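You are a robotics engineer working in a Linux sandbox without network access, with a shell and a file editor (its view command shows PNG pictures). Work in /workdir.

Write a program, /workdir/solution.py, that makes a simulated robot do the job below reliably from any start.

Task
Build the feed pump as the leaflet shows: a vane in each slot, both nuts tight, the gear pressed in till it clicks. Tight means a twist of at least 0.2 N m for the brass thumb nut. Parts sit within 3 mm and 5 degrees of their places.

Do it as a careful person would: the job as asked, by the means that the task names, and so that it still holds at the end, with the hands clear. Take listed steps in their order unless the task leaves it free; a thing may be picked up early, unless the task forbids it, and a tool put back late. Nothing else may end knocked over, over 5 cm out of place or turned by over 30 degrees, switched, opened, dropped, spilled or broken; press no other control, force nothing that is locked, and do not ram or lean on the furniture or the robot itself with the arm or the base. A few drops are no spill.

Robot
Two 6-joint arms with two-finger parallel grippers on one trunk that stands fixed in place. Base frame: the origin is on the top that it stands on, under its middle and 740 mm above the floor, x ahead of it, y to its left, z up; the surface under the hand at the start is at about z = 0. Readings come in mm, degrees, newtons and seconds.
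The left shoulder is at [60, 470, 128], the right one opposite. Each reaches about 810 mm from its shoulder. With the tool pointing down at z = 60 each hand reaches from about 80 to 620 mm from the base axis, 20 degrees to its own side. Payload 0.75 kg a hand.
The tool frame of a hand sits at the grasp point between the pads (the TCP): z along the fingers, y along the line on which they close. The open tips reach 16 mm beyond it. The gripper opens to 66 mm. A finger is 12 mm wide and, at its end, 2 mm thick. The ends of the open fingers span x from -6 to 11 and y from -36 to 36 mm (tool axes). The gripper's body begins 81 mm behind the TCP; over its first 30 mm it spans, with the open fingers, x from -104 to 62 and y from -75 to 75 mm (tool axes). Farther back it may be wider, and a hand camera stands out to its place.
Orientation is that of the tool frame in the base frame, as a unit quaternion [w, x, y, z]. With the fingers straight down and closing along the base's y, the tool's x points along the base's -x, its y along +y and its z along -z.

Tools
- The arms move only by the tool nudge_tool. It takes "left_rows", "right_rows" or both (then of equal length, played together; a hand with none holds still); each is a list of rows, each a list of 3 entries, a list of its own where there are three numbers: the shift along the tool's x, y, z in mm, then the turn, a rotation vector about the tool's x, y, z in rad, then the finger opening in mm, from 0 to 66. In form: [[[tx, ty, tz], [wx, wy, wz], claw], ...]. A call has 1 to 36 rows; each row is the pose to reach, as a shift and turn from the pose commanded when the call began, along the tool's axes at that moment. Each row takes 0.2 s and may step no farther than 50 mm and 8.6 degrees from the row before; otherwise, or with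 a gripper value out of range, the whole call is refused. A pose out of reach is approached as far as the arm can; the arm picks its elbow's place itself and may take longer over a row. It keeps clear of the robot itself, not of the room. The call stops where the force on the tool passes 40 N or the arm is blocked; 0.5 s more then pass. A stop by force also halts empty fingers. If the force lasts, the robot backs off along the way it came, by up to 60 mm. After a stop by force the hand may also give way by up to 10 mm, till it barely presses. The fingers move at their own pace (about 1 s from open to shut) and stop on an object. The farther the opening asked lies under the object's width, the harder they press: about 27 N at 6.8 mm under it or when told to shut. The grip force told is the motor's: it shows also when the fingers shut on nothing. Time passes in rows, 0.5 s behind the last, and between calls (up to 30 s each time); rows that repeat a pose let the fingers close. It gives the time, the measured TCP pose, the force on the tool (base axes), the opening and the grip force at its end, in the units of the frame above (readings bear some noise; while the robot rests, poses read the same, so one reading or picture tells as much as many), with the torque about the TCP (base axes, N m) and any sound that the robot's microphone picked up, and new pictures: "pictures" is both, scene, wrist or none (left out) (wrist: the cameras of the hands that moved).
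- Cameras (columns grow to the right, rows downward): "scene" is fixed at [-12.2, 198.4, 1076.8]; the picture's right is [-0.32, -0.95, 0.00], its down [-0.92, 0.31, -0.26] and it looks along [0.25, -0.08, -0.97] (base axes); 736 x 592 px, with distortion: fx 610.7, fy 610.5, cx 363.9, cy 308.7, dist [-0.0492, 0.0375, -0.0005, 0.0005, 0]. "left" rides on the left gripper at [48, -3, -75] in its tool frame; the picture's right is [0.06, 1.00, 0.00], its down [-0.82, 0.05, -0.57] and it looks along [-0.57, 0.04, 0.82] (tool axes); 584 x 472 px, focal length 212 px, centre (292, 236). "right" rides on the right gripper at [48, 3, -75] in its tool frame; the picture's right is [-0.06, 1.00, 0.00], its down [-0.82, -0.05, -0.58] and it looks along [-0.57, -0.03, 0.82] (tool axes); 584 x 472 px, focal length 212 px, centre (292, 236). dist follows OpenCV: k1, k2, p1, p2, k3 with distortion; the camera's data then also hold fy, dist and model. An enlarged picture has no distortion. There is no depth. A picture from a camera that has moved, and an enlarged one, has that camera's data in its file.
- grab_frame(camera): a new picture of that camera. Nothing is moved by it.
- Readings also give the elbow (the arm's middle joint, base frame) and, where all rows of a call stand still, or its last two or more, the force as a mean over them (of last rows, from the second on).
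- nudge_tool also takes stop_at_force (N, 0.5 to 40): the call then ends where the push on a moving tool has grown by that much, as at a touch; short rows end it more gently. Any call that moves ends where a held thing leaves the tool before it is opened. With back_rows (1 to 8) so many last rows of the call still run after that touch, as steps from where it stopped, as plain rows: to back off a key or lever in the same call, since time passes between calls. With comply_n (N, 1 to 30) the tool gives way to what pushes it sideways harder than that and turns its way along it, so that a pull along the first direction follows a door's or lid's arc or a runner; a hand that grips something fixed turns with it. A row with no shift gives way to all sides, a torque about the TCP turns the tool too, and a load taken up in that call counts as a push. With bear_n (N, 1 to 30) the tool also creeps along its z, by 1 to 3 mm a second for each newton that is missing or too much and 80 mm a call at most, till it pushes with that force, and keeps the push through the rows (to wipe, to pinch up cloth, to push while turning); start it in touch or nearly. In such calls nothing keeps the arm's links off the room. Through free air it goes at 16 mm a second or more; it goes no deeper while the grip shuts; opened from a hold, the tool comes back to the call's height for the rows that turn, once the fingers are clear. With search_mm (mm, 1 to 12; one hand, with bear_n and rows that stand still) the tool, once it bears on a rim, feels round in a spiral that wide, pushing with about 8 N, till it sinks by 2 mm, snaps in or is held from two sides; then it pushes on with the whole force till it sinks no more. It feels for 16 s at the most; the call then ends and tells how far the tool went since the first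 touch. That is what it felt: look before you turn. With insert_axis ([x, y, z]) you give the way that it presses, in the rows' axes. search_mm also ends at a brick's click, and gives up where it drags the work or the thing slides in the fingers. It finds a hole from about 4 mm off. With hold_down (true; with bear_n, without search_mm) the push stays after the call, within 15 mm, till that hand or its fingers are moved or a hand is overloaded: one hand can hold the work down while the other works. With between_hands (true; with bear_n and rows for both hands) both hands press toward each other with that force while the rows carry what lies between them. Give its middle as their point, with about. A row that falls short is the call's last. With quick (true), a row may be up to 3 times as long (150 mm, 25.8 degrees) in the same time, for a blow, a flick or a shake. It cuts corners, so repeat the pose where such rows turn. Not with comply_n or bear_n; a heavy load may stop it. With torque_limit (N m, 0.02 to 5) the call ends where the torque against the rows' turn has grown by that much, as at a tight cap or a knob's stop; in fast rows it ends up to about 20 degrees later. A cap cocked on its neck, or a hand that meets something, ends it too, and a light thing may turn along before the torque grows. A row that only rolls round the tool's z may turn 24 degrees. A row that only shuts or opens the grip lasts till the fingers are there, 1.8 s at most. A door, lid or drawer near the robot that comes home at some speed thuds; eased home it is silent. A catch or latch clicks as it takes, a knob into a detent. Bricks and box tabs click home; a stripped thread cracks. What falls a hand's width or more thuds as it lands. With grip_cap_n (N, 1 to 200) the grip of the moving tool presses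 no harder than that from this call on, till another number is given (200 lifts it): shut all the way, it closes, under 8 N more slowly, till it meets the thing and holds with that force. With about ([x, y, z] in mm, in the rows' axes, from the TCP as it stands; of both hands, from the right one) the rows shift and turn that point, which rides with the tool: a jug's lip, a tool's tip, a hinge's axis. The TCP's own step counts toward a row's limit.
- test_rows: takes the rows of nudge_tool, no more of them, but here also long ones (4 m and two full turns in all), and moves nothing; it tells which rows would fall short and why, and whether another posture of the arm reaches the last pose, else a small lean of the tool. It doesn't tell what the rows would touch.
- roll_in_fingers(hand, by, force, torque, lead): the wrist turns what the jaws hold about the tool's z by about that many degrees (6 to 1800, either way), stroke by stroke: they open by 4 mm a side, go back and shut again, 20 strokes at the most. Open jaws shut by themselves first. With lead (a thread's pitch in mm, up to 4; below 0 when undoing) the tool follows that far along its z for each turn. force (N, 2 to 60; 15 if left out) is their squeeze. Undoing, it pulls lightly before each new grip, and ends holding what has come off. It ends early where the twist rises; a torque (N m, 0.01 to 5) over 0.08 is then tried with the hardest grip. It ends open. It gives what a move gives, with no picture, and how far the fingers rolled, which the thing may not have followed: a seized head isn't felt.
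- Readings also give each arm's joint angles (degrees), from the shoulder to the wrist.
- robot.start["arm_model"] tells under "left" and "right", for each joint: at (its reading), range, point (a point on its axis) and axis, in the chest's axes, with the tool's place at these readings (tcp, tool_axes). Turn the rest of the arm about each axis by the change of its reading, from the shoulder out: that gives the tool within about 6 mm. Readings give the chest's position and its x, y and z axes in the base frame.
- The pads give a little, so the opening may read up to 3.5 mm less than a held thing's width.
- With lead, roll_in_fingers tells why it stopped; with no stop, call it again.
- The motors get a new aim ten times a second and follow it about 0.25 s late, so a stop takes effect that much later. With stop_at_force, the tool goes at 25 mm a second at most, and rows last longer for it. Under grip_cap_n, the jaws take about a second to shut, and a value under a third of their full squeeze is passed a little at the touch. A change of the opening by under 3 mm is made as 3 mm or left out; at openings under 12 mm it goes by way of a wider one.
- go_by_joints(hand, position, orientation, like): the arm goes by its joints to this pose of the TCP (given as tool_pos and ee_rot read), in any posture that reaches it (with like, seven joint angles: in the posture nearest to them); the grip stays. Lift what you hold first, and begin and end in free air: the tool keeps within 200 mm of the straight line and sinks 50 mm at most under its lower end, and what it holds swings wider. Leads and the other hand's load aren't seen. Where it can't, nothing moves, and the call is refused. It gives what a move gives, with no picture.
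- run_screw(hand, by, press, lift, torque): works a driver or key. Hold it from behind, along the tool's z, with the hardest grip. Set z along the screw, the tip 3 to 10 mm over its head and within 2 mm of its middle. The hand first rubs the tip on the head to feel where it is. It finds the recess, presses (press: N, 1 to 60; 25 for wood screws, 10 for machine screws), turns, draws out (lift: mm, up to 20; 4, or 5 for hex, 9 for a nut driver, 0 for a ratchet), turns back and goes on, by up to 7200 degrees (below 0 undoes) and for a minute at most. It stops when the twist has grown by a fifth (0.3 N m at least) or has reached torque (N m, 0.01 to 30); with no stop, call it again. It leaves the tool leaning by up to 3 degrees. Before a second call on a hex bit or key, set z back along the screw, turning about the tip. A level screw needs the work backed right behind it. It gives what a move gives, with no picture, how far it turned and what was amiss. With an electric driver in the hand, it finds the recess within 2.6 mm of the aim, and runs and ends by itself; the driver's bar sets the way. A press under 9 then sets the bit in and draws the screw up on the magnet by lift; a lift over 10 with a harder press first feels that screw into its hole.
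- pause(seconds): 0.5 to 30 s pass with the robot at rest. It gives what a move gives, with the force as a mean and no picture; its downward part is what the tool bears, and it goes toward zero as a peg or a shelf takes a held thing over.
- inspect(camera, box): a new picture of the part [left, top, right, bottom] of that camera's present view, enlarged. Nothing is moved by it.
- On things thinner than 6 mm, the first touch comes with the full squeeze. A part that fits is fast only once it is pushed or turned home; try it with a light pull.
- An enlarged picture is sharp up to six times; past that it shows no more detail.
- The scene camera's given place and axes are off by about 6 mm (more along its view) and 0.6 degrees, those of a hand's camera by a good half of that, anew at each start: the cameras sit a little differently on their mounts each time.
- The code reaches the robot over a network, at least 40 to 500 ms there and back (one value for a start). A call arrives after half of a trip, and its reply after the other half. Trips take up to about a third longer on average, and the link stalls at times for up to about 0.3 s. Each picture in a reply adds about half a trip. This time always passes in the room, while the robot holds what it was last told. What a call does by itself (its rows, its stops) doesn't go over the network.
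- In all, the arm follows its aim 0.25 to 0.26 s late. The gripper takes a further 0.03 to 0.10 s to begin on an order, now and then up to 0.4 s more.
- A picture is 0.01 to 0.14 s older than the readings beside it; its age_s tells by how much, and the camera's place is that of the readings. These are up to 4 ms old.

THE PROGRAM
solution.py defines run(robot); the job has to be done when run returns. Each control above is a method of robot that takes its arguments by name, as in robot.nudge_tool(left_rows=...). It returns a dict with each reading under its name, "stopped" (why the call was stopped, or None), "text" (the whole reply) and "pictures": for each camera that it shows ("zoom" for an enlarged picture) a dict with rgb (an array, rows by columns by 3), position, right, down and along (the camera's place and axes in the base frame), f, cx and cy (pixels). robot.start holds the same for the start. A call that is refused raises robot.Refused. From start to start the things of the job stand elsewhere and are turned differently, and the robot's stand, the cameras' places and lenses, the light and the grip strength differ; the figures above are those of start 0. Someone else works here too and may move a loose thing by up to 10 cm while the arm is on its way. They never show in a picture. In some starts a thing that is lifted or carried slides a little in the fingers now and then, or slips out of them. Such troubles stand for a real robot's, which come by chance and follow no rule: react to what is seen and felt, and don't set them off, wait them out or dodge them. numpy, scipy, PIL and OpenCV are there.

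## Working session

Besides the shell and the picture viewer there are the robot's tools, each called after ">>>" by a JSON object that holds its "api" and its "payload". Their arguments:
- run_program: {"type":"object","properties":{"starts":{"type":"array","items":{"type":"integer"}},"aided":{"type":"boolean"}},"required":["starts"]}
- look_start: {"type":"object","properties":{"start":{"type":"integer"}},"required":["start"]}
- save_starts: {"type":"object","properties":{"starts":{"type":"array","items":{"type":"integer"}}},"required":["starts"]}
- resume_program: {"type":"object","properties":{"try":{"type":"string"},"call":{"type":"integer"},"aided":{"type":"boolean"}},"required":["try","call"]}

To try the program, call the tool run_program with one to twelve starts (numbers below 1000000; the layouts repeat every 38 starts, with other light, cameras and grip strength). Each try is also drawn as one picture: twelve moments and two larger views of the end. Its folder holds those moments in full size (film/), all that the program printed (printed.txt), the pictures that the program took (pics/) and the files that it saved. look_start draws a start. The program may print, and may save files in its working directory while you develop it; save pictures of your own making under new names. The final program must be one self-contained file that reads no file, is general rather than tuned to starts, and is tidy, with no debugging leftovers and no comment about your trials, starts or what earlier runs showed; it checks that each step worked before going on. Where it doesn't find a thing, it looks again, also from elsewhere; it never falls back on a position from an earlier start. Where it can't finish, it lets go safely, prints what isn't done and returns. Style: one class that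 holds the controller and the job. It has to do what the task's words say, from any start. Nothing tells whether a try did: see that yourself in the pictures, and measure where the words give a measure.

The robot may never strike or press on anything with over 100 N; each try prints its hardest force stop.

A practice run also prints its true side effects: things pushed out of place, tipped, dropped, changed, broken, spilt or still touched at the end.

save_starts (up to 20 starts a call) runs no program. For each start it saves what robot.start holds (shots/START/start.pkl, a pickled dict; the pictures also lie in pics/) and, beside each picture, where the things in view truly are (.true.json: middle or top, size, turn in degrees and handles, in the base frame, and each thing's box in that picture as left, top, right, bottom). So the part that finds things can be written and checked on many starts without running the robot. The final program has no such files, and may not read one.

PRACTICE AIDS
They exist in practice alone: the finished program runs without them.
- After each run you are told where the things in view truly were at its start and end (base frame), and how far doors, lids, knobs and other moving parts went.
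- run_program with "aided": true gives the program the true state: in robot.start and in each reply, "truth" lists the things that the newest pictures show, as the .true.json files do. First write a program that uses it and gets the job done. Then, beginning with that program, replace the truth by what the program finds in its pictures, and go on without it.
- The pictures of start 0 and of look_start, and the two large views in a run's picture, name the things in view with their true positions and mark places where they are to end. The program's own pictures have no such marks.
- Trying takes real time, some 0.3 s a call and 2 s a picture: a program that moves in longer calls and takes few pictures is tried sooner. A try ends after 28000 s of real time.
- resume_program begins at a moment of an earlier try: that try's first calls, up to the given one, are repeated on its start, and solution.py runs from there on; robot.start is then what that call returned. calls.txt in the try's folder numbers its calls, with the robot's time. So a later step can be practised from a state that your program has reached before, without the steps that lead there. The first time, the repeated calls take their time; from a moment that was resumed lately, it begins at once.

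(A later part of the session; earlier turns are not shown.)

```bash
cd /workdir; cat src/b_vision.py
```

```text
# ---------------------------------------------------------------- pictures

def make_view(picture, camera):
    """A picture with the camera's pose and the masks that the fits need."""
    rgb = np.asarray(picture['rgb'])
    tone = cv2.GaussianBlur(np.sqrt(rgb.astype(np.float32) + 8), (0, 0), .9)
    tone = 1.5 * tone - .75 * tone.mean(2, keepdims=True)
    return Record(rgb=rgb, tone=tone, camera=camera, f=picture['f'], free=np.ones(rgb.shape[:2], np.uint8),
                  centre=np.array([picture['cx'], picture['cy']]) - .5, occluders=[])


def project(view, points):
    """Pixels and depths of points given in the base frame."""
    local = carry(inverse(view.camera), points)
    depth = np.maximum(local[..., 2], 1)
    return view.f * local[..., :2] / depth[..., None] + view.centre, depth


def sample(image, pixels):
    pixels = np.asarray(pixels, np.float32)
    return cv2.remap(image, pixels[..., 0], pixels[..., 1], cv2.INTER_LINEAR)


def in_sight(view, points):
    pixels, depth = project(view, points)
    inside = ((pixels > 5) & (pixels < np.array(view.free.shape[::-1]) - 6)).all(1) & (depth > 10)
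    inside &= view.free[tuple(np.where(inside, np.rint(pixels).T, 0).astype(int)[::-1])] > 0
    for T, form in view.occluders:
        back = inverse(T)
        inside &= ~concealed(carry(back, points), carry(back, view.camera[:3, 3]), form, .8)
    return inside


def edge_peaks(view, pixels, normals, reach):
    """Offsets and strengths of the edges that cross each sample's normal."""
    steps = np.arange(-int(reach) - 2, int(reach) + 3.)
    tangents = normals[:, ::-1] * (-1, 1)
    across = pixels[:, None] + steps[:, None] * normals[:, None]
    profile = sum(sample(view.tone, across + shift * tangents[:, None]) for shift in (-3, -1.5, 0, 1.5, 3)) / 5
    slope = np.linalg.norm(profile[:, 2:] - profile[:, :-2], axis=2) / 2
    before, here, after = slope[:, :-2], slope[:, 1:-1], slope[:, 2:]
    peak = (here > before) & (here >= after) & (here > np.clip(2.5 * np.median(slope), .03, .12))
    offsets = steps[2:-2] + np.where(peak, .5 * (before - after) / np.minimum(before - 2 * here + after, -1e-9), 0)
    return offsets, np.where(peak, np.sqrt(np.minimum(here, .3)), 0)


def fit_shape(view, form, start, spread, reaches, nudge=np.zeros(6)):
    """Pulls a shape's edges onto those of the picture, searching `reaches` mm to each side.

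    `spread` is the covariance of the start pose. The score is the share of edges that were found, `core` the
    same for the central ones and `weakest` for the direction with the least.
    """
    T, prior = displaced(start, nudge), np.linalg.inv(spread)
    for reach in reaches:
        edges = visible_edges(form, T, view.camera[:3, 3])
        wanted = len(edges)
        edges = edges[in_sight(view, carry(T, edges[:, :3]))]
        if len(edges) < 12:
            return Record(pose=start, spread=spread, score=0, seen=0, core=0, weakest=0)
        points = edges[:, :3]
        pixels, depth = project(view, carry(T, points))
        tangents = project(view, carry(T, points + .1 * edges[:, 3:]))[0] - pixels
        normals = tangents[:, ::-1] * (-1, 1) / (np.linalg.norm(tangents, axis=1)[:, None] + 1e-9)
        scale = view.f / np.median(depth)
        reach = max(3, reach * scale)
        offsets, strengths = edge_peaks(view, pixels, normals, reach)
        for turn in range(8):
            placed = carry(T, points)
            now, depth = project(view, placed)
            gaps = offsets - ((now - pixels) * normals).sum(1)[:, None]
            width = max(.8, .15 * scale, .6 * reach * .75 ** turn)
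            votes = strengths * np.exp(-.5 * (gaps / width) ** 2)
            gap, vote = gaps[np.arange(len(gaps)), votes.argmax(1)], votes.max(1)
            pull = np.c_[view.f * normals, -((now - view.centre) * normals).sum(1)] / depth[:, None]
            pull = pull @ view.camera[:3, :3].T
            slopes = np.c_[pull, np.cross(placed - T[:3, 3], pull)]
            weighted = slopes.T * vote / (vote + .1) / (2 * width) ** 2
            information = weighted @ slopes + prior
            T = displaced(T, np.linalg.solve(information, weighted @ gap + prior @ difference(T, start)))
    found = np.exp(-.5 * (gap / width) ** 2) * vote / (vote + .03)
    crossing = (normals @ disc(0, 0, 1).T) ** 4 + 1e-9
    return Record(pose=T, spread=np.linalg.inv(information), score=found.mean(), seen=len(points) / wanted,
                  core=found @ central(points) / max(1, central(points).sum()),
                  weakest=(found @ crossing / crossing.sum(0)).min())


def best_fit(view, form, starts, spread, reaches):
    """The best of several fits: from each start, then from poses scattered round the leader."""
    def merit(fit):
        return fit.score * fit.seen ** .5
    best = max((fit_shape(view, form, start, spread, reaches) for start in starts), key=merit)
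    if best.score > .3:
        for step in np.random.default_rng(0).multivariate_normal(np.zeros(6), 25 * best.spread, 4):
            best = max(best, fit_shape(view, form, best.pose, spread, (1, .6), step), key=merit)
    if not form.period:
        best.pose = best.pose @ upright(yaw=heading(inverse(best.pose) @ starts[0]))
    return best


def level_grid(centre, half, z, cell):
    """Points of a level plane; rows run along y, columns along x."""
    xs, ys = (centre[i] + np.arange(-half[i], half[i] + cell / 2, cell) for i in (0, 1))
    return np.dstack(np.meshgrid(xs, ys) + (np.full((len(ys), len(xs)), float(z)),))


def lay_flat(view, image, grid):
    """An image of this view at the points of a grid."""
    pixels, depth = project(view, grid)
    pixels[depth <= 1] = -9
    return sample(image, pixels)


def cast(view, pixels, z):
    """Where the rays through these pixels meet the level plane at height z."""
    rays = np.c_[(np.reshape(pixels, (-1, 2)) - view.centre) / view.f, np.ones(np.size(pixels) // 2)]
    rays = rays @ view.camera[:3, :3].T
    return view.camera[:3, 3] + rays * (z - view.camera[2, 3]) / np.minimum(rays[:, 2:], -.2)


def edge_maps(view, grid, cell, directions=12):
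    """For each direction of an edge's normal, how clearly such an edge lies at each cell of a level grid."""
    valid = lay_flat(view, view.free, grid) > 0
    if view.occluders:
        valid[valid] = in_sight(view, grid[valid])
    shrink = cell * view.f / np.median(project(view, grid[valid])[1]) if valid.any() else 1
    tone = lay_flat(view, cv2.GaussianBlur(view.tone, (0, 0), .35 * shrink) if shrink > 2.5 else view.tone, grid)
    valid = cv2.erode(valid.astype(np.uint8), np.ones((5, 5), np.uint8)) > 0
    gx, gy = (cv2.Sobel(tone, cv2.CV_32F, *order, scale=1 / 8) for order in ((1, 0), (0, 1)))
    xx, xy, yy = (gx * gx).sum(2), (gx * gy).sum(2), (gy * gy).sum(2)
    slopes = [np.sqrt(np.abs(xx * np.cos(a) ** 2 + xy * np.sin(2 * a) + yy * np.sin(a) ** 2)).astype(np.float32)
              for a in np.arange(directions) * np.pi / directions]
    maps = []
    for k, slope in enumerate(slopes):
        clear = np.maximum(slope - 1.5 * slopes[k - directions // 2], 0) / (slope + .25) * valid
        maps.append(cv2.GaussianBlur(cv2.dilate(clear, np.ones((2, 2), np.uint8), anchor=(0, 0)), (0, 0), .7))
    return maps


def match_shape(view, form, centre, half, yaws, cell, count, allowed=None):
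    """The likeliest poses, with their scores, of a shape that rests within `half` of `centre`.

    Edges far from the height of its top shift by perspective, so a wide search leaves them out.
    """
    eye, level = view.camera[:3, 3], centre[2] + form.top
    rim = int(1.5 * form.size / cell) + 6
    grid = level_grid(centre, np.add(half, rim * cell), level, cell)
    maps, grid = edge_maps(view, grid, cell), grid[rim:-rim, rim:-rim]
    rows, columns = grid.shape[:2]
    best, best_yaw = np.zeros((2, rows, columns), np.float32)
    for yaw in yaws:
        T = upright(*centre, yaw) @ form.rest
        edges = visible_edges(form, T, eye)
        edges = edges[np.abs(carry(T, edges[:, :3])[:, 2] - level) < .8 + .7 * cell * (eye[2] - level) / max(half)]
        edges = edges[::1 + len(edges) // 100]
        here, ahead = (cast(view, project(view, carry(T, edges[:, :3] + step * edges[:, 3:]))[0], level)[:, :2]
                       for step in (0, .1))
        cells = np.clip(np.floor((here - centre[:2]) / cell).astype(int) + rim, 0, 2 * rim)
        normals = np.arctan2(*(ahead - here).T[::-1]) + np.pi / 2
        total = np.zeros_like(best)
        for (u, v), k in zip(cells, np.rint(normals / np.pi * len(maps)).astype(int) % len(maps)):
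            total += maps[k][v:v + rows, u:u + columns]
        total /= max(len(edges), 12)
        best_yaw[total > best] = yaw
        best = np.maximum(best, total)
    if allowed is not None:
        best *= lay_flat(view, allowed, grid) > 0
    matches = []
    for _ in range(count):
        v, u = np.unravel_index(best.argmax(), best.shape)
        matches.append((best[v, u], upright(*grid[v, u, :2], centre[2], best_yaw[v, u]) @ form.rest))
        cv2.circle(best, (int(u), int(v)), max(2, int(form.size / cell / 2)), 0, -1)
    return matches


def all_yaws(form, cell):
    return np.linspace(0, form.period, 1 + int(form.period * form.size / cell / 2.5), endpoint=False)


def silhouette(view, form, T, margin=0.):
    pixels, depth = project(view, carry(T, form.corners))
    mask, hull = np.zeros_like(view.free), cv2.convexHull(np.rint(np.clip(pixels, -9999, 9999)).astype(np.int32))
    cv2.fillPoly(mask, [hull], 1)
    cv2.polylines(mask, [hull], True, 1, int(np.clip(2 * margin * view.f / depth.mean(), 1, 200)))
    return mask > 0


def tint_at(view, points):
    """The median tint at those of the points that are in sight."""
    points = points[in_sight(view, points)]
    return np.median(sample(view.tint, project(view, points[None])[0])[0], axis=0) if len(points) else np.zeros(3)


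def colours(view):
    """Brightness, red over green and green over blue, all as logarithms."""
    red, green, blue = cv2.split(np.log(cv2.GaussianBlur(view.rgb.astype(np.float32), (0, 0), 1.1) + 6))
    return np.dstack([green, red - green, green - blue])


def red_parts(view):
    """Where the view shows the red of the vanes, which bronze, brass and the table do not reach."""
    return colours(view) @ (0, 1, -.5) > .17


def read_table(view):
    """Marks where the view shows bare table and gives each pixel's tint against the table's."""
    colour = colours(view)
    gx, gy = (cv2.Sobel(colour, cv2.CV_32F, *order, scale=1 / 8) * (1, 2, 1) for order in ((1, 0), (0, 1)))
    slope = np.sqrt((gx ** 2 + gy ** 2).sum(2))
    smooth = (slope < .016 + 2.2 * np.median(slope)) & (view.free > 0)
    smooth = cv2.morphologyEx(smooth.astype(np.uint8), cv2.MORPH_OPEN, np.ones((4, 4), np.uint8))
    labels, sizes = cv2.connectedComponentsWithStats(smooth, connectivity=4)[1:3]
    patches = [(k, np.median(colour[labels == k], axis=0)) for k in 1 + np.argsort(-sizes[1:, 4]) if sizes[k, 4] > 150]
    brown = [(k, c) for k, c in patches if .03 < c[1] < .5 and -.05 < c[2] < .15 + 1.5 * c[1] and c[0] > 3.8]
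    view.bare, view.tint = np.zeros(smooth.shape, bool), np.zeros_like(colour)
    if not brown:
        return
    seed = (labels == brown[0][0]).astype(np.float32)
    small = cv2.resize(np.dstack([colour * seed[..., None], seed]), None, fx=1 / 8, fy=1 / 8,
                       interpolation=cv2.INTER_AREA)
    small = cv2.GaussianBlur(small, (0, 0), 3) + .02 * cv2.GaussianBlur(small, (0, 0), 12)
    small = small + 1e-4 * np.r_[brown[0][1], 1].astype(np.float32)
    view.tint = colour - cv2.resize(small[..., :3] / small[..., 3:], smooth.shape[::-1])
    like_table = (np.abs(view.tint[..., 1:]).max(2) < .13) & (np.abs(view.tint[..., 0] + .15) < .5)
    chosen = [k for k, _ in brown if like_table[labels == k].mean() > .7]
    view.bare = np.isin(labels, chosen) & like_table


def red_overlap(view, form, T):
    """How well the shape's silhouette and the red patch that it touches cover each other, from 0 to 1."""
    inside, near = silhouette(view, form, T), silhouette(view, form, T, 12) & (view.free > 0)
    red = near & red_parts(view)
    labels = cv2.connectedComponents(red.astype(np.uint8))[1]
    red &= np.isin(labels, labels[inside])
    return (red & inside).sum() / max(1, (red | inside & near).sum())


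def blobs(mask, smallest):
    """The pixels of each patch of a mask, as rows of column and row."""
    labels, sizes = cv2.connectedComponentsWithStats(mask.astype(np.uint8))[1:3]
    return [np.argwhere(labels == k)[:, ::-1] for k in range(1, len(sizes)) if sizes[k, 4] >= smallest]


def proposals(view, kind, form, z, clutter):
    """Likely poses of a shape in the clutter of a view."""
    height = view.camera[2, 3]
    if kind == 'vane':
        red = clutter & (view.tint[..., 1] > .17) & (view.tint[..., 2] > -.15)
        spots = [cast(view, blob, z + form.top / 2) for blob in blobs(red, 25)]
        windows = [(spot.mean(0), (5, 5), height / 700, 1) for spot in spots if np.ptp(spot, axis=0).max() < 40]
    elif form is SHAPES[kind]:
        spot = cast(view, np.argwhere(clutter[::4, ::4])[:, ::-1] * 4, z + form.top)
        windows = [((spot.min(0) + spot.max(0)) / 2, np.ptp(spot, axis=0)[:2] / 2 + 5, .7 + form.size / 40, 4)]
    else:
        depth = cv2.distanceTransform((~view.bare).astype(np.uint8), cv2.DIST_L2, 3) * height / view.f
        spot = cast(view, np.argwhere((clutter & (depth > 4) & (depth < 30))[::3, ::3])[:, ::-1] * 3, z + form.top)
        windows = []
        while len(spot):
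            near = np.abs(spot - spot[np.abs(spot - spot[0]).max(1) < 40].mean(0)).max(1) < 40
            windows.append((spot[near].mean(0), np.ptp(spot[near], axis=0)[:2] / 2 + 6, .4 + form.size / 30, 1))
            spot = spot[~near]
    allowed = cv2.dilate(clutter.astype(np.uint8), np.ones((61, 61), np.uint8))
    matches = [match for centre, half, cell, count in windows for match in
               match_shape(view, form, np.r_[centre[:2], z], half, all_yaws(form, cell), cell, count, allowed)]
    return [T for score, T in sorted(matches, key=lambda match: -match[0])[:6] if score > .13]


def telling(fit):
    """Ranks fits of different shapes; a small shape finds its edges more easily by chance."""
    return fit.score * (fit.form.size * fit.seen) ** .25


def likelihood(fit):
    """Ranks fits of lookalikes to the same thing; a part on its head shows the edges of an upright one, too."""
    return fit.score * fit.seen ** .25 + fit.core * (fit.form.size > 50) + .05 * (fit.form.rest[2, 2] < -.9)


def convincing(fit):
    return fit.score > .5 and fit.seen > .7 and fit.weakest > .33


def distance_map(mask):
    """The distance of each cell of the table's map from the marked ones; below zero among them."""
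    outside, inside = (cv2.distanceTransform(m.astype(np.uint8), cv2.DIST_L2, 5) for m in (~mask, mask))
    return MAP_CELL * np.clip(outside - inside, -999, 999)


def turned_round(T):
    return T @ upright(yaw=np.pi)


def recognise(view, kind, form, start, spread):
    """A fit of a shape near a proposal, if its edges, colour and surroundings bear it out."""
    around = silhouette(view, form, start, 11) & ~silhouette(view, form, start, 6) & (view.free > 0)
    if not around.any() or view.bare[around].mean() < .35:
        return None
    if kind == 'block':
        fitting = np.array([(x, 0, 22) for x in range(72, 82)])
        if tint_at(view, carry(start, np.c_[oblong(52, 32, 12), np.full(8, 31)]))[1] > -.3:
            return None
        if tint_at(view, carry(start, fitting))[1] < tint_at(view, carry(turned_round(start), fitting))[1]:
            start = turned_round(start)
    fit = best_fit(view, form, [start], spread, (2, 1) if kind == 'vane' else (5, 2.5, 1.2))
    if fit.score < .42 or fit.seen < .6:
        return None
    fit.kind, fit.form, fit.around = kind, form, view.bare[around].mean()
    return fit
```

```bash
cd /workdir; sed -n 1,290p src/c_arm.py
```

```text
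# ---------------------------------------------------------------- the controller

ARM_ERRORS = np.r_[np.array([1.5, 1.5, 1.5, 3, 3, 3]) * DEG, .005, .015, .015, .03, .03, .003, 10, 10, 10]
EASY_POSTURE = np.array([50, 25, 85, 0, 70, 0]) * DEG
LOCAL_ERRORS = np.r_[.7, .7, .8, np.full(3, .25 * DEG)]
FIT_ERRORS = np.r_[.12, .12, .6, .5 * DEG, .5 * DEG, .15 * DEG]
ASKEW_ERRORS = np.r_[10, 10, 10, np.full(3, 12 * DEG)]
EDGE_ERROR = .1
JOINT_STIFFNESS = np.array([43, 265, 227, 10, 37, 10]) * 1000.
JOINT_SAG = np.array([(0, 0, -.25, 0, -.05, 0), (0, -1.03, -.08, 0, 0, 0), (0, -.14, -.04, 0, 0, 0)]) * DEG
JOINT_FRICTION = np.array([(.09, .35, .3, .09, .17, .11), (0, .55, 0, 0, 0, 0), (0, .08, .02, 0, 0, 0)]) * DEG
JOINT_SCATTER = np.array([.05, .12, .08, .12, .14, .1]) * DEG
CAMERA_MOUNTS = {'left': pose((47, -2.9, -74.7), rotation((-.4895, -.4613, 1.459))),
                 'right': pose((47, 2.9, -74.7), rotation((-.4684, -.4975, 1.5738)))}
PICTURE_SIZE = np.array([584, 472])
TIP = np.array([3.4, 0, 16])
TIP_CORNERS = np.array([(-1.5, 0, 16), (8.4, 0, 16)])
OPEN = 66
UPRIGHT = 38 * DEG
ATTEMPTS = 12
STROKE = 180 * DEG
GRASP_ERRORS = np.r_[.6, .4, .6, 1 * DEG, .7 * DEG, 1.5 * DEG]
SLIDE_ERRORS = np.r_[.35, .3, .45, .7 * DEG, 1 * DEG, 1 * DEG]
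SLIDES = (0, 2.5, 4, 5.5, 7, 8.5)
LIKE_POSE = np.r_[12, 12, 12, np.full(3, 7 * DEG)]
TRAVEL_LEVEL = 105
DETOURS = [(370, 150), (290, 150), (330, 300)]
MAP_CELL, CLUTTER_TOP, LEAFLET_TOP, LEAFLET_SLOPE = 3, 28, 270, .25
MAP = level_grid((330, 40), (420, 660), 0, MAP_CELL)
POSTS = [(0, 0, 48, 118), (0, 0, 20, 1000), (60, 470, 75, 200), (60, -470, 75, 200)]
Trouble = RuntimeError
PARKING = {'left': 35 * DEG, 'right': 5 * DEG}
LOOKOUTS = {'left': [(250, -6, (10, -35, -80)), (340, 1, (-78, -52, -26, 0)), (430, 8, (10, -18, -48, -78)),
                     (430, 18, (-50,))],
            'right': [(250, -6, (25, 75)), (340, 1, (78, 49, 20)), (430, 8, (22, 50, 78)), (430, 18, (40,))]}
SURVEY_BOX = [160, 0, 425, 214]


class PumpBuilder:
    """Finds the parts, keeps the arms calibrated against them and builds the pump.

    One Kalman filter holds what the arms' readings hide (joint offsets, a shift of the base and
    an error that fades with motion) together with the place and heading of each thing.
    """

    def __init__(self, robot):
        self.robot = robot
        self.reply = robot.start
        self.state, self.spread = np.zeros(0), np.zeros((0, 0))
        self.things = [Record(kind=kind, form=SHAPES[kind], slot=self.add_unknowns(np.ones(4)), base=None,
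                              found=False, fast=False, last_seen=None, moves=0, turned=0) for kind in KIT]
        self.block = self.things[0]
        self.arms = [self.make_arm(hand) for hand in HANDS]
        self.views, self.room, self.costs, self.snapped = [], None, {}, False

    # ------------------------------------------------------------ kinematics

    def make_arm(self, hand):
        model, chest = self.robot.start['arm_model'][hand], np.array(self.robot.start['chest position'])
        axes = np.array(model['axis'])[JOINTS]
        arm = Record(hand=hand, zero=np.array(model['at'])[JOINTS] * DEG,
                     limits=np.array(model['range'])[JOINTS] * DEG,
                     axes=axes / np.linalg.norm(axes, axis=1)[:, None],
                     points=np.array(model['point'])[JOINTS] + chest,
                     home=pose(chest + model['tcp'], rotation(rotation_vector(np.array(model['tool_axes']).T))),
                     slot=self.add_unknowns(np.r_[ARM_ERRORS, LOCAL_ERRORS]), mount=CAMERA_MOUNTS[hand],
                     drift=np.zeros(6), opening=OPEN, held=None, grip=None, in_step=False, bumps=0, failures=[],
                     knows_camera=False, knows_block=False, focal=self.robot.start['pictures'][hand]['f'])
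        arm.joints = arm.zero.copy()
        arm.looked_from = arm.aim = arm.zero.copy()
        return arm

    def chain(self, arm, joints):
        """The tool's pose and its Jacobian."""
        R, shift, axes, points = np.eye(3), np.zeros(3), [], []
        for axis, point, angle in zip(arm.axes, arm.points, joints - arm.zero):
            axes.append(R @ axis)
            points.append(R @ point + shift)
            R = R @ rotation(axis * angle)
            shift = points[-1] - R @ point
        T = pose(shift, R) @ arm.home
        return T, np.vstack([np.cross(axes, T[:3, 3] - np.array(points)).T, np.transpose(axes)])

    def true_chain(self, arm, joints):
        errors = self.state[arm.slot]
        T, jacobian = self.chain(arm, joints + errors[:6] + errors[6:12] * (joints - EASY_POSTURE))
        return displaced(T, errors[15:] + np.r_[errors[12:15], 0, 0, 0]), jacobian

    def tool(self, arm):
        """Where the tool truly is."""
        return self.true_chain(arm, arm.joints)[0]

    def iterate(self, arm, target, joints):
        for _ in range(25):
            T, jacobian = self.true_chain(arm, joints)
            error = difference(T, target)
            if np.abs(error * (1, 1, 1, 200, 200, 200)).max() < .01:
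                return joints
            step = np.linalg.lstsq(jacobian, error, rcond=None)[0]
            joints = joints + step / max(1, np.abs(step).max() / .4)
        return None

    def bearing(self, arm, position):
        """Direction and distance of a place from the arm's waist."""
        x, y = np.asarray(position)[:2] - arm.points[0, :2]
        return np.arctan2(y, x), np.hypot(x, y)

    def solve(self, arm, target, near=None):
        """The joint readings at which the tool truly has this pose, or None.

        Without readings to stay `near`, a margin is kept to the limits of the joints.
        """
        seed = near
        if near is None:
            swing = wrapped(self.bearing(arm, target[:3, 3])[0] - self.bearing(arm, arm.home[:3, 3])[0])
            roll = arm.zero[5] + (heading(target) - heading(arm.home) - swing) * np.sign(arm.axes[5, 2])
            seed = np.r_[arm.zero[0] + swing * arm.axes[0, 2], EASY_POSTURE[1:5], wrapped(roll)]
        joints = self.iterate(arm, target, seed)
        if joints is None:
            return None
        margin = 1 * DEG if near is not None else 7 * DEG
        room = np.minimum(joints - arm.limits[:, 0], arm.limits[:, 1] - joints).min()
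        return joints if room > margin and joints[2] > 22 * DEG + margin and abs(joints[3]) < 1.3 else None

    def leaned(self, arm, target, angle):
        """The pose with the fingers swung outward from the arm's waist, about their tips."""
        around, tip = self.bearing(arm, target[:3, 3])[0], pose(carry(target, TIP))
        return tip @ pose(R=rotation(angle * np.array([np.sin(around), -np.cos(around), 0]))) @ inverse(tip) @ target

    def solve_loosely(self, arm, target, near=None):
        """Like `solve`, but the tool may lean as far as it has to."""
        for angle in (0, 4, -6, 8, 12, -14, 17, 23, 30):
            joints = self.solve(arm, self.leaned(arm, target, angle * DEG), near)
            if joints is not None:
                return joints
        return None

    # ------------------------------------------------------------ motion

    def note(self, reply):
        self.reply = reply
        self.snapped |= 'snap' in reply['text'].partition('heard:')[2]
        for arm in self.arms:
            read = pose(reply[arm.hand + '_tool_pos'], from_quaternion(reply[arm.hand + '_ee_rot']))
            joints = np.array(reply[arm.hand + '_joint angles'])[JOINTS] * DEG
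            T, jacobian = self.chain(arm, joints)
            weights = np.r_[np.full(3, 1 / .07 ** 2), np.full(3, 1 / (.05 * DEG) ** 2)]
            normal = jacobian.T * weights @ jacobian + np.eye(6) / (.05 * DEG) ** 2
            arm.joints = joints + np.linalg.solve(normal, jacobian.T * weights @ difference(T, read))
        return reply

    def width(self, arm):
        return self.reply[arm.hand + '_gripper_width']

    def aim_for(self, arm, joints, senses=0):
        """The aim that holds these readings against gravity, and friction if the joints are to move."""
        reach = self.bearing(arm, self.chain(arm, joints)[0][:3, 3])[1] / 400
        load = np.array([1, reach, reach * HANDLING[arm.held.kind].weight if arm.held else 0])
        return joints + arm.drift + load @ JOINT_SAG + senses * (load @ JOINT_FRICTION)

    def get_in_step(self, arm):
        """Rows count from the last order, which a stop leaves unknown; this gives a known one."""
        aim, arm.in_step = self.aim_for(arm, arm.joints), True
        T = self.chain(arm, aim)[0]
        try:
            self.note(self.robot.go_by_joints(hand=arm.hand, position=T[:3, 3].tolist(), like=np.insert(
                aim / DEG, 2, 0).tolist(), orientation=to_quaternion(T[:3, :3])))
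        except self.robot.Refused:
            aim = arm.joints
        arm.aim = aim

    def play(self, arm, aims, **options):
        """Sends joint aims as rows; false if the robot stopped short."""
        aims, k = [arm.aim, *aims], 1
        while k < len(aims):
            step = difference(self.chain(arm, aims[k - 1])[0], self.chain(arm, aims[k])[0])
            if np.linalg.norm(step[:3]) > 48 or np.linalg.norm(step[3:]) > 8.2 * DEG:
                aims.insert(k, (aims[k - 1] + aims[k]) / 2)
            else:
                k += 1
        for batch in np.array_split(aims[1:], (len(aims) + 34) // 36):
            back = inverse(self.chain(arm, arm.aim)[0])
            steps = [back @ self.chain(arm, aim)[0] for aim in batch]
            rows = [[T[:3, 3].tolist(), rotation_vector(T[:3, :3]).tolist(), float(arm.opening)] for T in steps]
            self.note(self.robot.nudge_tool(**{arm.hand + '_rows': rows}, **options))
            arm.aim = batch[-1]
            stop = self.reply['stopped']
            if stop:
                arm.aim = arm.joints
            if arm.held is not None and ('held thing' in (stop or '') or self.width(arm) < arm.held_width - 2.5):
                self.let_slip(arm)
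            if stop:
                return False
        return True

    def let_slip(self, arm):
        thing, arm.held = arm.held, None
        self.forget(thing, self.tool(arm)[:3, 3])
        raise Trouble(f'the {thing.kind} slipped out')

    def eased_path(self, arm, stations, pace):
        """Readings for each row on the way through the stations, slow at the start and at the end."""
        stations, lengths = np.vstack([arm.joints, *stations]), [0]
        for start, end in zip(stations, stations[1:]):
            step = self.chain(arm, (start + end) / 2)[1] @ (end - start)
            lengths.append(lengths[-1] + max(np.linalg.norm(step[:3]), np.linalg.norm(step[3:]) * pace / (7 * DEG)))
        marks = [0]
        while len(marks) == 1 or marks[-1] < lengths[-1]:
            marks.append(marks[-1] + min(pace, 6 + marks[-1], 2 + .5 * (lengths[-1] - marks[-1])))
        return np.array([np.interp(marks, lengths, readings) for readings in stations.T]).T

    def drive(self, arm, stations, pace=35, free=True, **options):
        """Leads the joints through these readings, each with a lead that overcomes its friction."""
        if not arm.in_step:
            self.get_in_step(arm)
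        path = self.eased_path(arm, stations, pace)
        senses = np.clip(np.diff(path, axis=0) / (.002 * DEG), -1, 1)
        aims = [self.aim_for(arm, joints, sense) for joints, sense in zip(path[1:], senses)]
        done = self.play(arm, aims + [aims[-1]] * 2 + [self.aim_for(arm, path[-1])], **options)
        if free and not done:
            stop, back = self.reply['stopped'], np.abs(path - arm.joints).sum(1).argmin()
            self.drive(arm, [path[max(0, back - 2)]], 10, False)
            arm.bumps += 1
            raise Trouble(stop)
        if free:
            error = path[-1] - arm.joints
            arm.drift = .9 * arm.drift + .2 * np.clip(error, -.5 * DEG, .5 * DEG)
            arm.in_step = np.abs(error).max() < 1.2 * DEG
        return done

    def miss(self, arm, target, point):
        """How far a point of the tool is from where the target pose has it, and the Jacobian of that."""
        T, jacobian = self.true_chain(arm, arm.joints)
        return difference(T @ pose(point), target @ pose(point)), lever(T[:3, :3] @ point) @ jacobian

    def settle(self, arm, target, point=TIP, within=(.4, 1.3, .6 * DEG), tries=6, free=True, slope=(0, 0)):
        """Trims the pose till `point` is `within` (sideways, in height, in turn) of its place.

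        Sideways counts from a line through that place with this `slope`. Small steps of a joint scatter, so
        each round moves only the joints that are worth it; one that stuck gets more lead the next time.
        """
        weights, stuck = np.diag(1 / np.repeat(within, (2, 1, 3))), np.zeros(6)
        weights[:2, 2] = -np.array(slope) / within[0]
        for attempt in range(tries + 1):
            error, jacobian = (weights @ part for part in self.miss(arm, target, point))
            if max(np.hypot(*error[:2]), abs(error[2]), np.linalg.norm(error[3:])) < 1:
                return True
            if attempt == tries:
                return False
            options = []
            for chosen in (list(c) for n in range(1, 7) for c in combinations(range(6), n)):
                step = np.zeros(6)
                step[chosen] = np.linalg.lstsq(jacobian[:, chosen], error, rcond=None)[0]
                scatter = (jacobian[:, chosen] * JOINT_SCATTER[chosen]) ** 2
                options.append((((error - jacobian @ step) ** 2).sum() + .3 * scatter.sum(), step))
            start, step = arm.joints, min(options, key=lambda option: option[0])[1]
            stuck *= stuck * step > 0
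            if not self.drive(arm, [start + step + stuck], free=free):
                return False
            stuck = (stuck + np.sign(step) * JOINT_SCATTER * .6) * ((arm.joints - start) * step < .3 * step ** 2)

    def lag(self, arm, target):
        """How far the hand is above a target."""
        return -self.miss(arm, target, TIP)[0][2]

    def give(self, arm):
        """How far the joints, and with them the hand, give way to a push of 1 N from below."""
        rates = self.chain(arm, arm.joints)[1][2]
        return rates / JOINT_STIFFNESS, rates @ (rates / JOINT_STIFFNESS)

    def lower(self, arm, target, force, within, swing=None):
        """Sinks to `within` mm of a target below; false if something holds the hand up against that force.

        With `swing`, the joints' change for a rise of 1 mm, it goes by that and not in a straight line.
        """
        most, short = min(1.5 + force * self.give(arm)[1], 12), 0
        while (gap := self.lag(arm, target)) > within:
            depth = min(gap + short, most)
            if swing is None:
                done = self.glide(arm, backed_off(target, gap - depth), 5, free=False)
            else:
                done = self.drive(arm, [arm.joints - depth * swing], 4, free=False)
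            sunk = gap - self.lag(arm, target)
            short = max(depth - sunk, 0)
            if not done or short > .7 * most and sunk < .15:
                return gap - sunk < within
        return True

    def glide(self, arm, target, pace=20, **options):
        """A straight move of the tool; it leans only where it could not reach otherwise."""
```

```bash
cd /workdir; sed -n 291,540p src/c_arm.py
```

```text
        stations = self.line_of_stations(arm, arm.joints, target)
        if not stations:
            raise Trouble('a pose is out of reach')
        return self.drive(arm, stations, pace, **options)

    def line_of_stations(self, arm, joints, target):
        start, stations = self.true_chain(arm, joints)[0], []
        step = difference(start, target)
        count = int(max(np.linalg.norm(step[:3]) / 30, np.linalg.norm(step[3:]) / (15 * DEG))) + 1
        for k in range(count):
            joints = self.solve_loosely(arm, displaced(start, step * (k + 1) / count), joints)
            if joints is None:
                return []
            stations.append(joints)
        return stations

    def above(self, arm, joints):
        """Stations that take the hand up till it, and what it holds, clears all on the table."""
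        T = self.true_chain(arm, joints)[0]
        rise = TRAVEL_LEVEL - carry(T, self.outline(arm)[:, :3])[:, 2].min()
        return self.line_of_stations(arm, joints, backed_off(T, rise)) if rise > 3 else []

    def travel(self, arm, target):
        """Up, across on a way that clears the tall things, and down to the target."""
        goal = self.solve_loosely(arm, target)
        if goal is None:
            raise Trouble('a pose is out of reach')
        if np.linalg.norm(target[:3, 3] - self.parking(arm)[:3, 3]) > 1:
            self.park(self.other(arm))
        up, down = self.above(arm, arm.joints), self.above(arm, goal)[::-1] + [goal]
        ends = [(up or [arm.joints])[-1], down[0]]
        ways = [[]] + [[self.drawn_in(arm, joints, *via) for joints in ends] for via in DETOURS]
        ways.sort(key=lambda way: self.crowding_along(arm, [ends[0], *way, ends[1]]) + len(way))
        self.drive(arm, up + ways[arm.bumps % len(ways)] + down, 45)
        arm.bumps = 0

    def drawn_in(self, arm, joints, distance, height):
        """The same swing of the waist and roll of the wrist, with the hand elsewhere."""
        around = self.bearing(arm, self.true_chain(arm, joints)[0][:3, 3])[0]
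        inner = self.solve_loosely(arm, self.polar_pose(arm, around, distance, height))
        return joints if inner is None else np.r_[inner[:5], joints[5]]

    def polar_pose(self, arm, around, distance, height, lean=0):
        """A pose by direction and distance from the arm's waist, with the camera on the inner side."""
        x, y = arm.points[0, :2] + distance * np.array([np.cos(around), np.sin(around)])
        return tool_down((x, y, height), around + np.pi, lean)

    def other(self, arm):
        return self.arms[arm is self.arms[0]]

    def parking(self, arm):
        return self.polar_pose(arm, PARKING[arm.hand], 230, 290)

    def park(self, arm):
        if np.linalg.norm(difference(self.tool(arm), self.parking(arm))[:3]) > 60:
            self.travel(arm, self.parking(arm))

    def set_fingers(self, arm, opening, **options):
        arm.opening = float(np.clip(opening, 0, OPEN))
        return self.play(arm, [arm.aim], **options)

    def twist(self, arm, opening, angle):
        """Sets the fingers, then rolls the hand clockwise; gives the twist in N m that it bears at the end."""
        turns = [*np.linspace(0, angle, int(abs(angle) / (23 * DEG)) + 2), angle, angle, angle]
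        rows = [[[0, 0, 0], [0, 0, float(turn)], opening] for turn in turns]
        self.note(self.robot.nudge_tool(**{arm.hand + '_rows': rows}))
        arm.aim, arm.opening = arm.aim - np.eye(6)[5] * angle * np.sign(arm.axes[5, 2]), opening
        if self.reply['stopped']:
            arm.aim = arm.joints
            raise Trouble(self.reply['stopped'])
        return self.reply[arm.hand + '_wrist_torque'][2]

    # ------------------------------------------------------------ the filter

    def add_unknowns(self, errors):
        count = len(self.state)
        self.state = np.r_[self.state, np.zeros(len(errors))]
        self.spread = np.pad(self.spread, (0, len(errors)))
        slot = np.arange(count, len(self.state))
        self.spread[slot, slot] = np.square(errors)
        return slot

    def put(self, thing, T, error, turn_error, height_error=.2):
        """Forgets what was known of a thing's place and takes this one; a fitted part's is on the block."""
        T = T @ inverse(thing.form.rest)
        self.state[thing.slot] = *T[:3, 3], heading(T)
        self.spread[thing.slot], self.spread[:, thing.slot] = 0, 0
        self.spread[thing.slot, thing.slot] = np.square([error, error, height_error, turn_error])

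    def forget(self, thing, last_seen=None):
        thing.last_seen = self.place_of(thing)[:3, 3] if last_seen is None else last_seen
        thing.found, thing.fast, thing.base = False, False, None

    def unsettle(self, thing, error, turn_error):
        """Allows for a shift of the thing that has not been seen."""
        self.spread[thing.slot, thing.slot] += np.square([error, error, 0, turn_error])

    def place_of(self, thing):
        T = upright(*self.state[thing.slot]) @ thing.form.rest
        return T if thing.base is None else self.place_of(thing.base) @ T

    def fade_local_error(self, arm, keep=None):
        if keep is None:
            keep = np.exp(-np.sum(((arm.joints - arm.looked_from) / (.5, .5, .5, .5, .5, 1.5)) ** 2) - .002)
        local, arm.looked_from = arm.slot[15:], arm.joints
        self.state[local] *= keep
        self.spread[local] *= keep
        self.spread[:, local] *= keep
        self.spread[local, local] += (1 - keep ** 2) * LOCAL_ERRORS ** 2

    def sighting_slopes(self, arm, thing):
        """How the unknowns shift the pose at which this arm's camera sees a thing."""
        (T, jacobian), place = self.true_chain(arm, arm.joints), self.place_of(thing)[:3, 3]
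        slopes = np.zeros((6, len(self.state)))
        slopes[:, arm.slot] = -lever(place - T[:3, 3]) @ np.c_[jacobian, jacobian * (arm.joints - EASY_POSTURE),
                                                               np.eye(6)[:, :3], np.eye(6)]
        frame = np.eye(4)
        for link in filter(None, (thing.base, thing)):
            origin = carry(frame, self.state[link.slot[:3]])
            slopes[:, link.slot] = (lever(place - origin) @ np.kron(np.eye(2), frame[:3, :3]))[:, [0, 1, 2, 5]]
            frame = self.place_of(link)
        return slopes

    def absorb(self, arm, thing, fit):
        """Learns from a sighting, unless it is too far from what was expected."""
        T, slopes = self.place_of(thing), self.sighting_slopes(arm, thing)
        to_foot = lever(-T[:3, 2] * thing.form.edges[:, 2].max())
        in_depth = np.r_[T[:3, 3] - (self.tool(arm) @ arm.mount)[:3, 3], 0, 0, 0] * EDGE_ERROR / thing.form.size
        expected = (slopes @ self.spread @ slopes.T + 4 * fit.spread + to_foot * FIT_ERRORS ** 2 @ to_foot.T
                    + np.outer(in_depth, in_depth))
        surprise = difference(T, fit.pose)
        if surprise @ np.linalg.solve(expected, surprise) > 40:
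            return False
        gain = self.spread @ slopes.T @ np.linalg.inv(expected)
        self.state += gain @ surprise
        self.spread -= gain @ expected @ gain.T
        return True

    # ------------------------------------------------------------ looking

    def box_round(self, arm, points):
        """The part of the hand camera's picture that shows these points."""
        whole = Record(camera=self.tool(arm) @ arm.mount, f=arm.focal, centre=PICTURE_SIZE / 2)
        pixels = np.clip(project(whole, points)[0], 0, PICTURE_SIZE)
        size = np.clip((np.ptp(pixels, axis=0) / PICTURE_SIZE).max(), 1 / 6, 1) * PICTURE_SIZE
        corner = np.clip((pixels.min(0) + pixels.max(0) - size) / 2, 0, PICTURE_SIZE - size)
        return np.rint(np.r_[corner, corner + size]).astype(int).tolist()

    def photograph(self, arm, points=None):
        """A view from the hand's camera, enlarged to show these points or all that lies before the fingers."""
        box = SURVEY_BOX if points is None else self.box_round(arm, points)
        picture = self.robot.inspect(camera=arm.hand, box=box)['pictures']['zoom']
        view = make_view(picture, self.tool(arm) @ arm.mount)
        for side in (-1, 1):
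            corners = project(view, carry(self.tool(arm), finger_corners(self.width(arm), side)))[0]
            ends = [corners[k] + 40 * (corners[k] - corners[near]) for k, near in ((4, 3), (0, 1))]
            wedge = np.rint(np.vstack([corners, ends])).astype(np.int32)
            cv2.fillPoly(view.free, [wedge], 0)
            cv2.polylines(view.free, [wedge], True, 0, int(4 + view.f / 80))
        return view

    def standing(self):
        """The things whose place is known and that no hand holds."""
        return [thing for thing in self.things if thing.found and (thing.base or thing).found
                and all(thing is not arm.held for arm in self.arms)]

    def occluders(self, arm, but=None):
        solids = [(self.place_of(thing), thing.form) for thing in self.standing() if thing is not but]
        if arm.held is not None and arm.held is not but:
            solids.append((self.tool(arm) @ arm.grip, arm.held.form))
        return solids

    def calibrate_camera(self, arm):
        """Finds the camera's place on the hand from the open fingers' edges."""
        edges = []
        for side in (-1, 1):
            corners = finger_corners(self.width(arm), side)
            edges += [line(a, b, .7) for a, b in zip(corners, corners[1:])]
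        fingers, T = shape(0, edges, []), self.tool(arm)
        view = self.photograph(arm, carry(T, [(14, -52, 14), (14, 52, 14), (-16, -48, -24), (-16, 48, -24)]))
        view.free[:] = 1
        points = fingers.edges[::3, :3]
        outward = np.cross(fingers.edges[::3, 3:], points - arm.mount[:3, 3]) * -np.sign(points[:, 1:2])
        outward /= np.linalg.norm(outward, axis=1)[:, None]
        shifts = np.mgrid[-9:10, -9:10, -10:11].reshape(3, -1).T
        light, dark = (sample(view.tone.mean(2), project(view, carry(T, points + shifts[:, None] + gap * outward))[0])
                       for gap in (.8, -.8))
        start = T @ pose(shifts[np.clip(light - dark, -1, 2).mean(1).argmax()])
        turning = lever(-T[:3, :3] @ arm.mount[:3, 3])
        spread = turning @ np.diag(np.r_[3., 3, 3, np.full(3, .5 * DEG)] ** 2) @ turning.T
        fit = fit_shape(view, fingers, start, spread, (2, 1, .5))
        if fit.score > .7:
            arm.mount = inverse(fit.pose) @ view.camera
        return fit.score > .7

    def doubts(self, arm, thing):
        """The spread of the pose at which a thing will be seen, and how far aside it may be."""
        slopes = self.sighting_slopes(arm, thing)
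        spread = slopes @ self.spread @ slopes.T + np.diag((ASKEW_ERRORS / 3 if thing.form.askew else FIT_ERRORS) ** 2)
        return spread, 3.5 * np.sqrt(max(spread[0, 0], spread[1, 1]))

    def sight(self, arm, thing, score=.45):
        """Looks at a thing where it is expected; false if it isn't there. Its top plate also tells of the block."""
        self.fade_local_error(arm)
        view = self.photograph(arm, surroundings(thing.form, self.place_of(thing), 4 + self.doubts(arm, thing)[1]))
        plates = [part for part in self.things if part.base is thing and part.fast and part.form.size > 50]
        return any([self.measure(arm, part, view, score) for part in plates[-1:] + [thing]])

    def measure(self, arm, thing, view, score=.45):
        """Fits a thing to a view from where the arm is now, and learns from that."""
        (spread, doubt), T = self.doubts(arm, thing), self.place_of(thing)
        view.camera, view.occluders = self.tool(arm) @ arm.mount, self.occluders(arm, thing)
        starts = [T]
        if doubt > 3:
            foot, step = T @ inverse(thing.form.rest), 4 * DEG
            swing = int(min(3 * np.sqrt(spread[5, 5]), thing.form.period / 2) / step)
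            matches = match_shape(view, thing.form, foot[:3, 3], (doubt, doubt), heading(foot) + step * np.arange(
                -swing, swing + 1), .2 + thing.form.size / 70, 1 + 2 * (doubt > 8))
            starts += [start for _, start in matches]
        reaches = (6, 3, 1.5, .8) if doubt > 20 else (3, 1.5, .8) if doubt > 6 else (1.5, .8)
        fit = best_fit(view, thing.form, starts, 4 * spread, reaches)
        if thing.kind == 'vane' and thing.base is None:
            fit.score *= min(1, red_overlap(view, thing.form, fit.pose) / .7)
        if fit.score <= score or fit.seen <= .12:
            return False
        if thing.form.askew:
            self.lay_askew(thing, thing.form, fit.pose)
        return self.absorb(arm, thing, fit)

    def lay_askew(self, thing, form, T):
        """Gives a part the tilt of this pose; its place is left to the sighting that follows."""
        thing.form = tipped(form, T[:3, :3], askew=True)
        self.put(thing, T, 80, 20 * DEG, 80)

    def sight_held(self, arm, errors=SLIDE_ERRORS, slides=SLIDES):
        """Measures how the held thing sits in the fingers, where it may have slid down since it was grasped."""
        T, form, small = self.tool(arm), arm.held.form, arm.held.kind == 'vane'
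        view = self.photograph(arm, surroundings(form, T @ arm.grasped, 10))
        axes, red, best = np.kron(np.eye(2), T[:3, :3]), red_parts(view), .35
        for slide in slides:
            looseness = 3 if slide and not small else 1
            start, spread = raised(T @ arm.grasped, -slide), axes * (looseness * errors) ** 2 @ axes.T
            fit = fit_shape(view, form, start, spread, (2.5, 1.2, .5) if looseness > 1 else (1.5, .8, .5))
            step, inside = difference(start, fit.pose), silhouette(view, form, fit.pose) & (view.free > 0)
            cover = min(1, red[inside].mean() / .9) if small and inside.any() else 1
            merit = fit.score * cover - .01 * step @ np.linalg.solve(spread, step) - .04 * (slide > 0)
            if merit > best:
                best, arm.grip = merit, inverse(T) @ fit.pose
```

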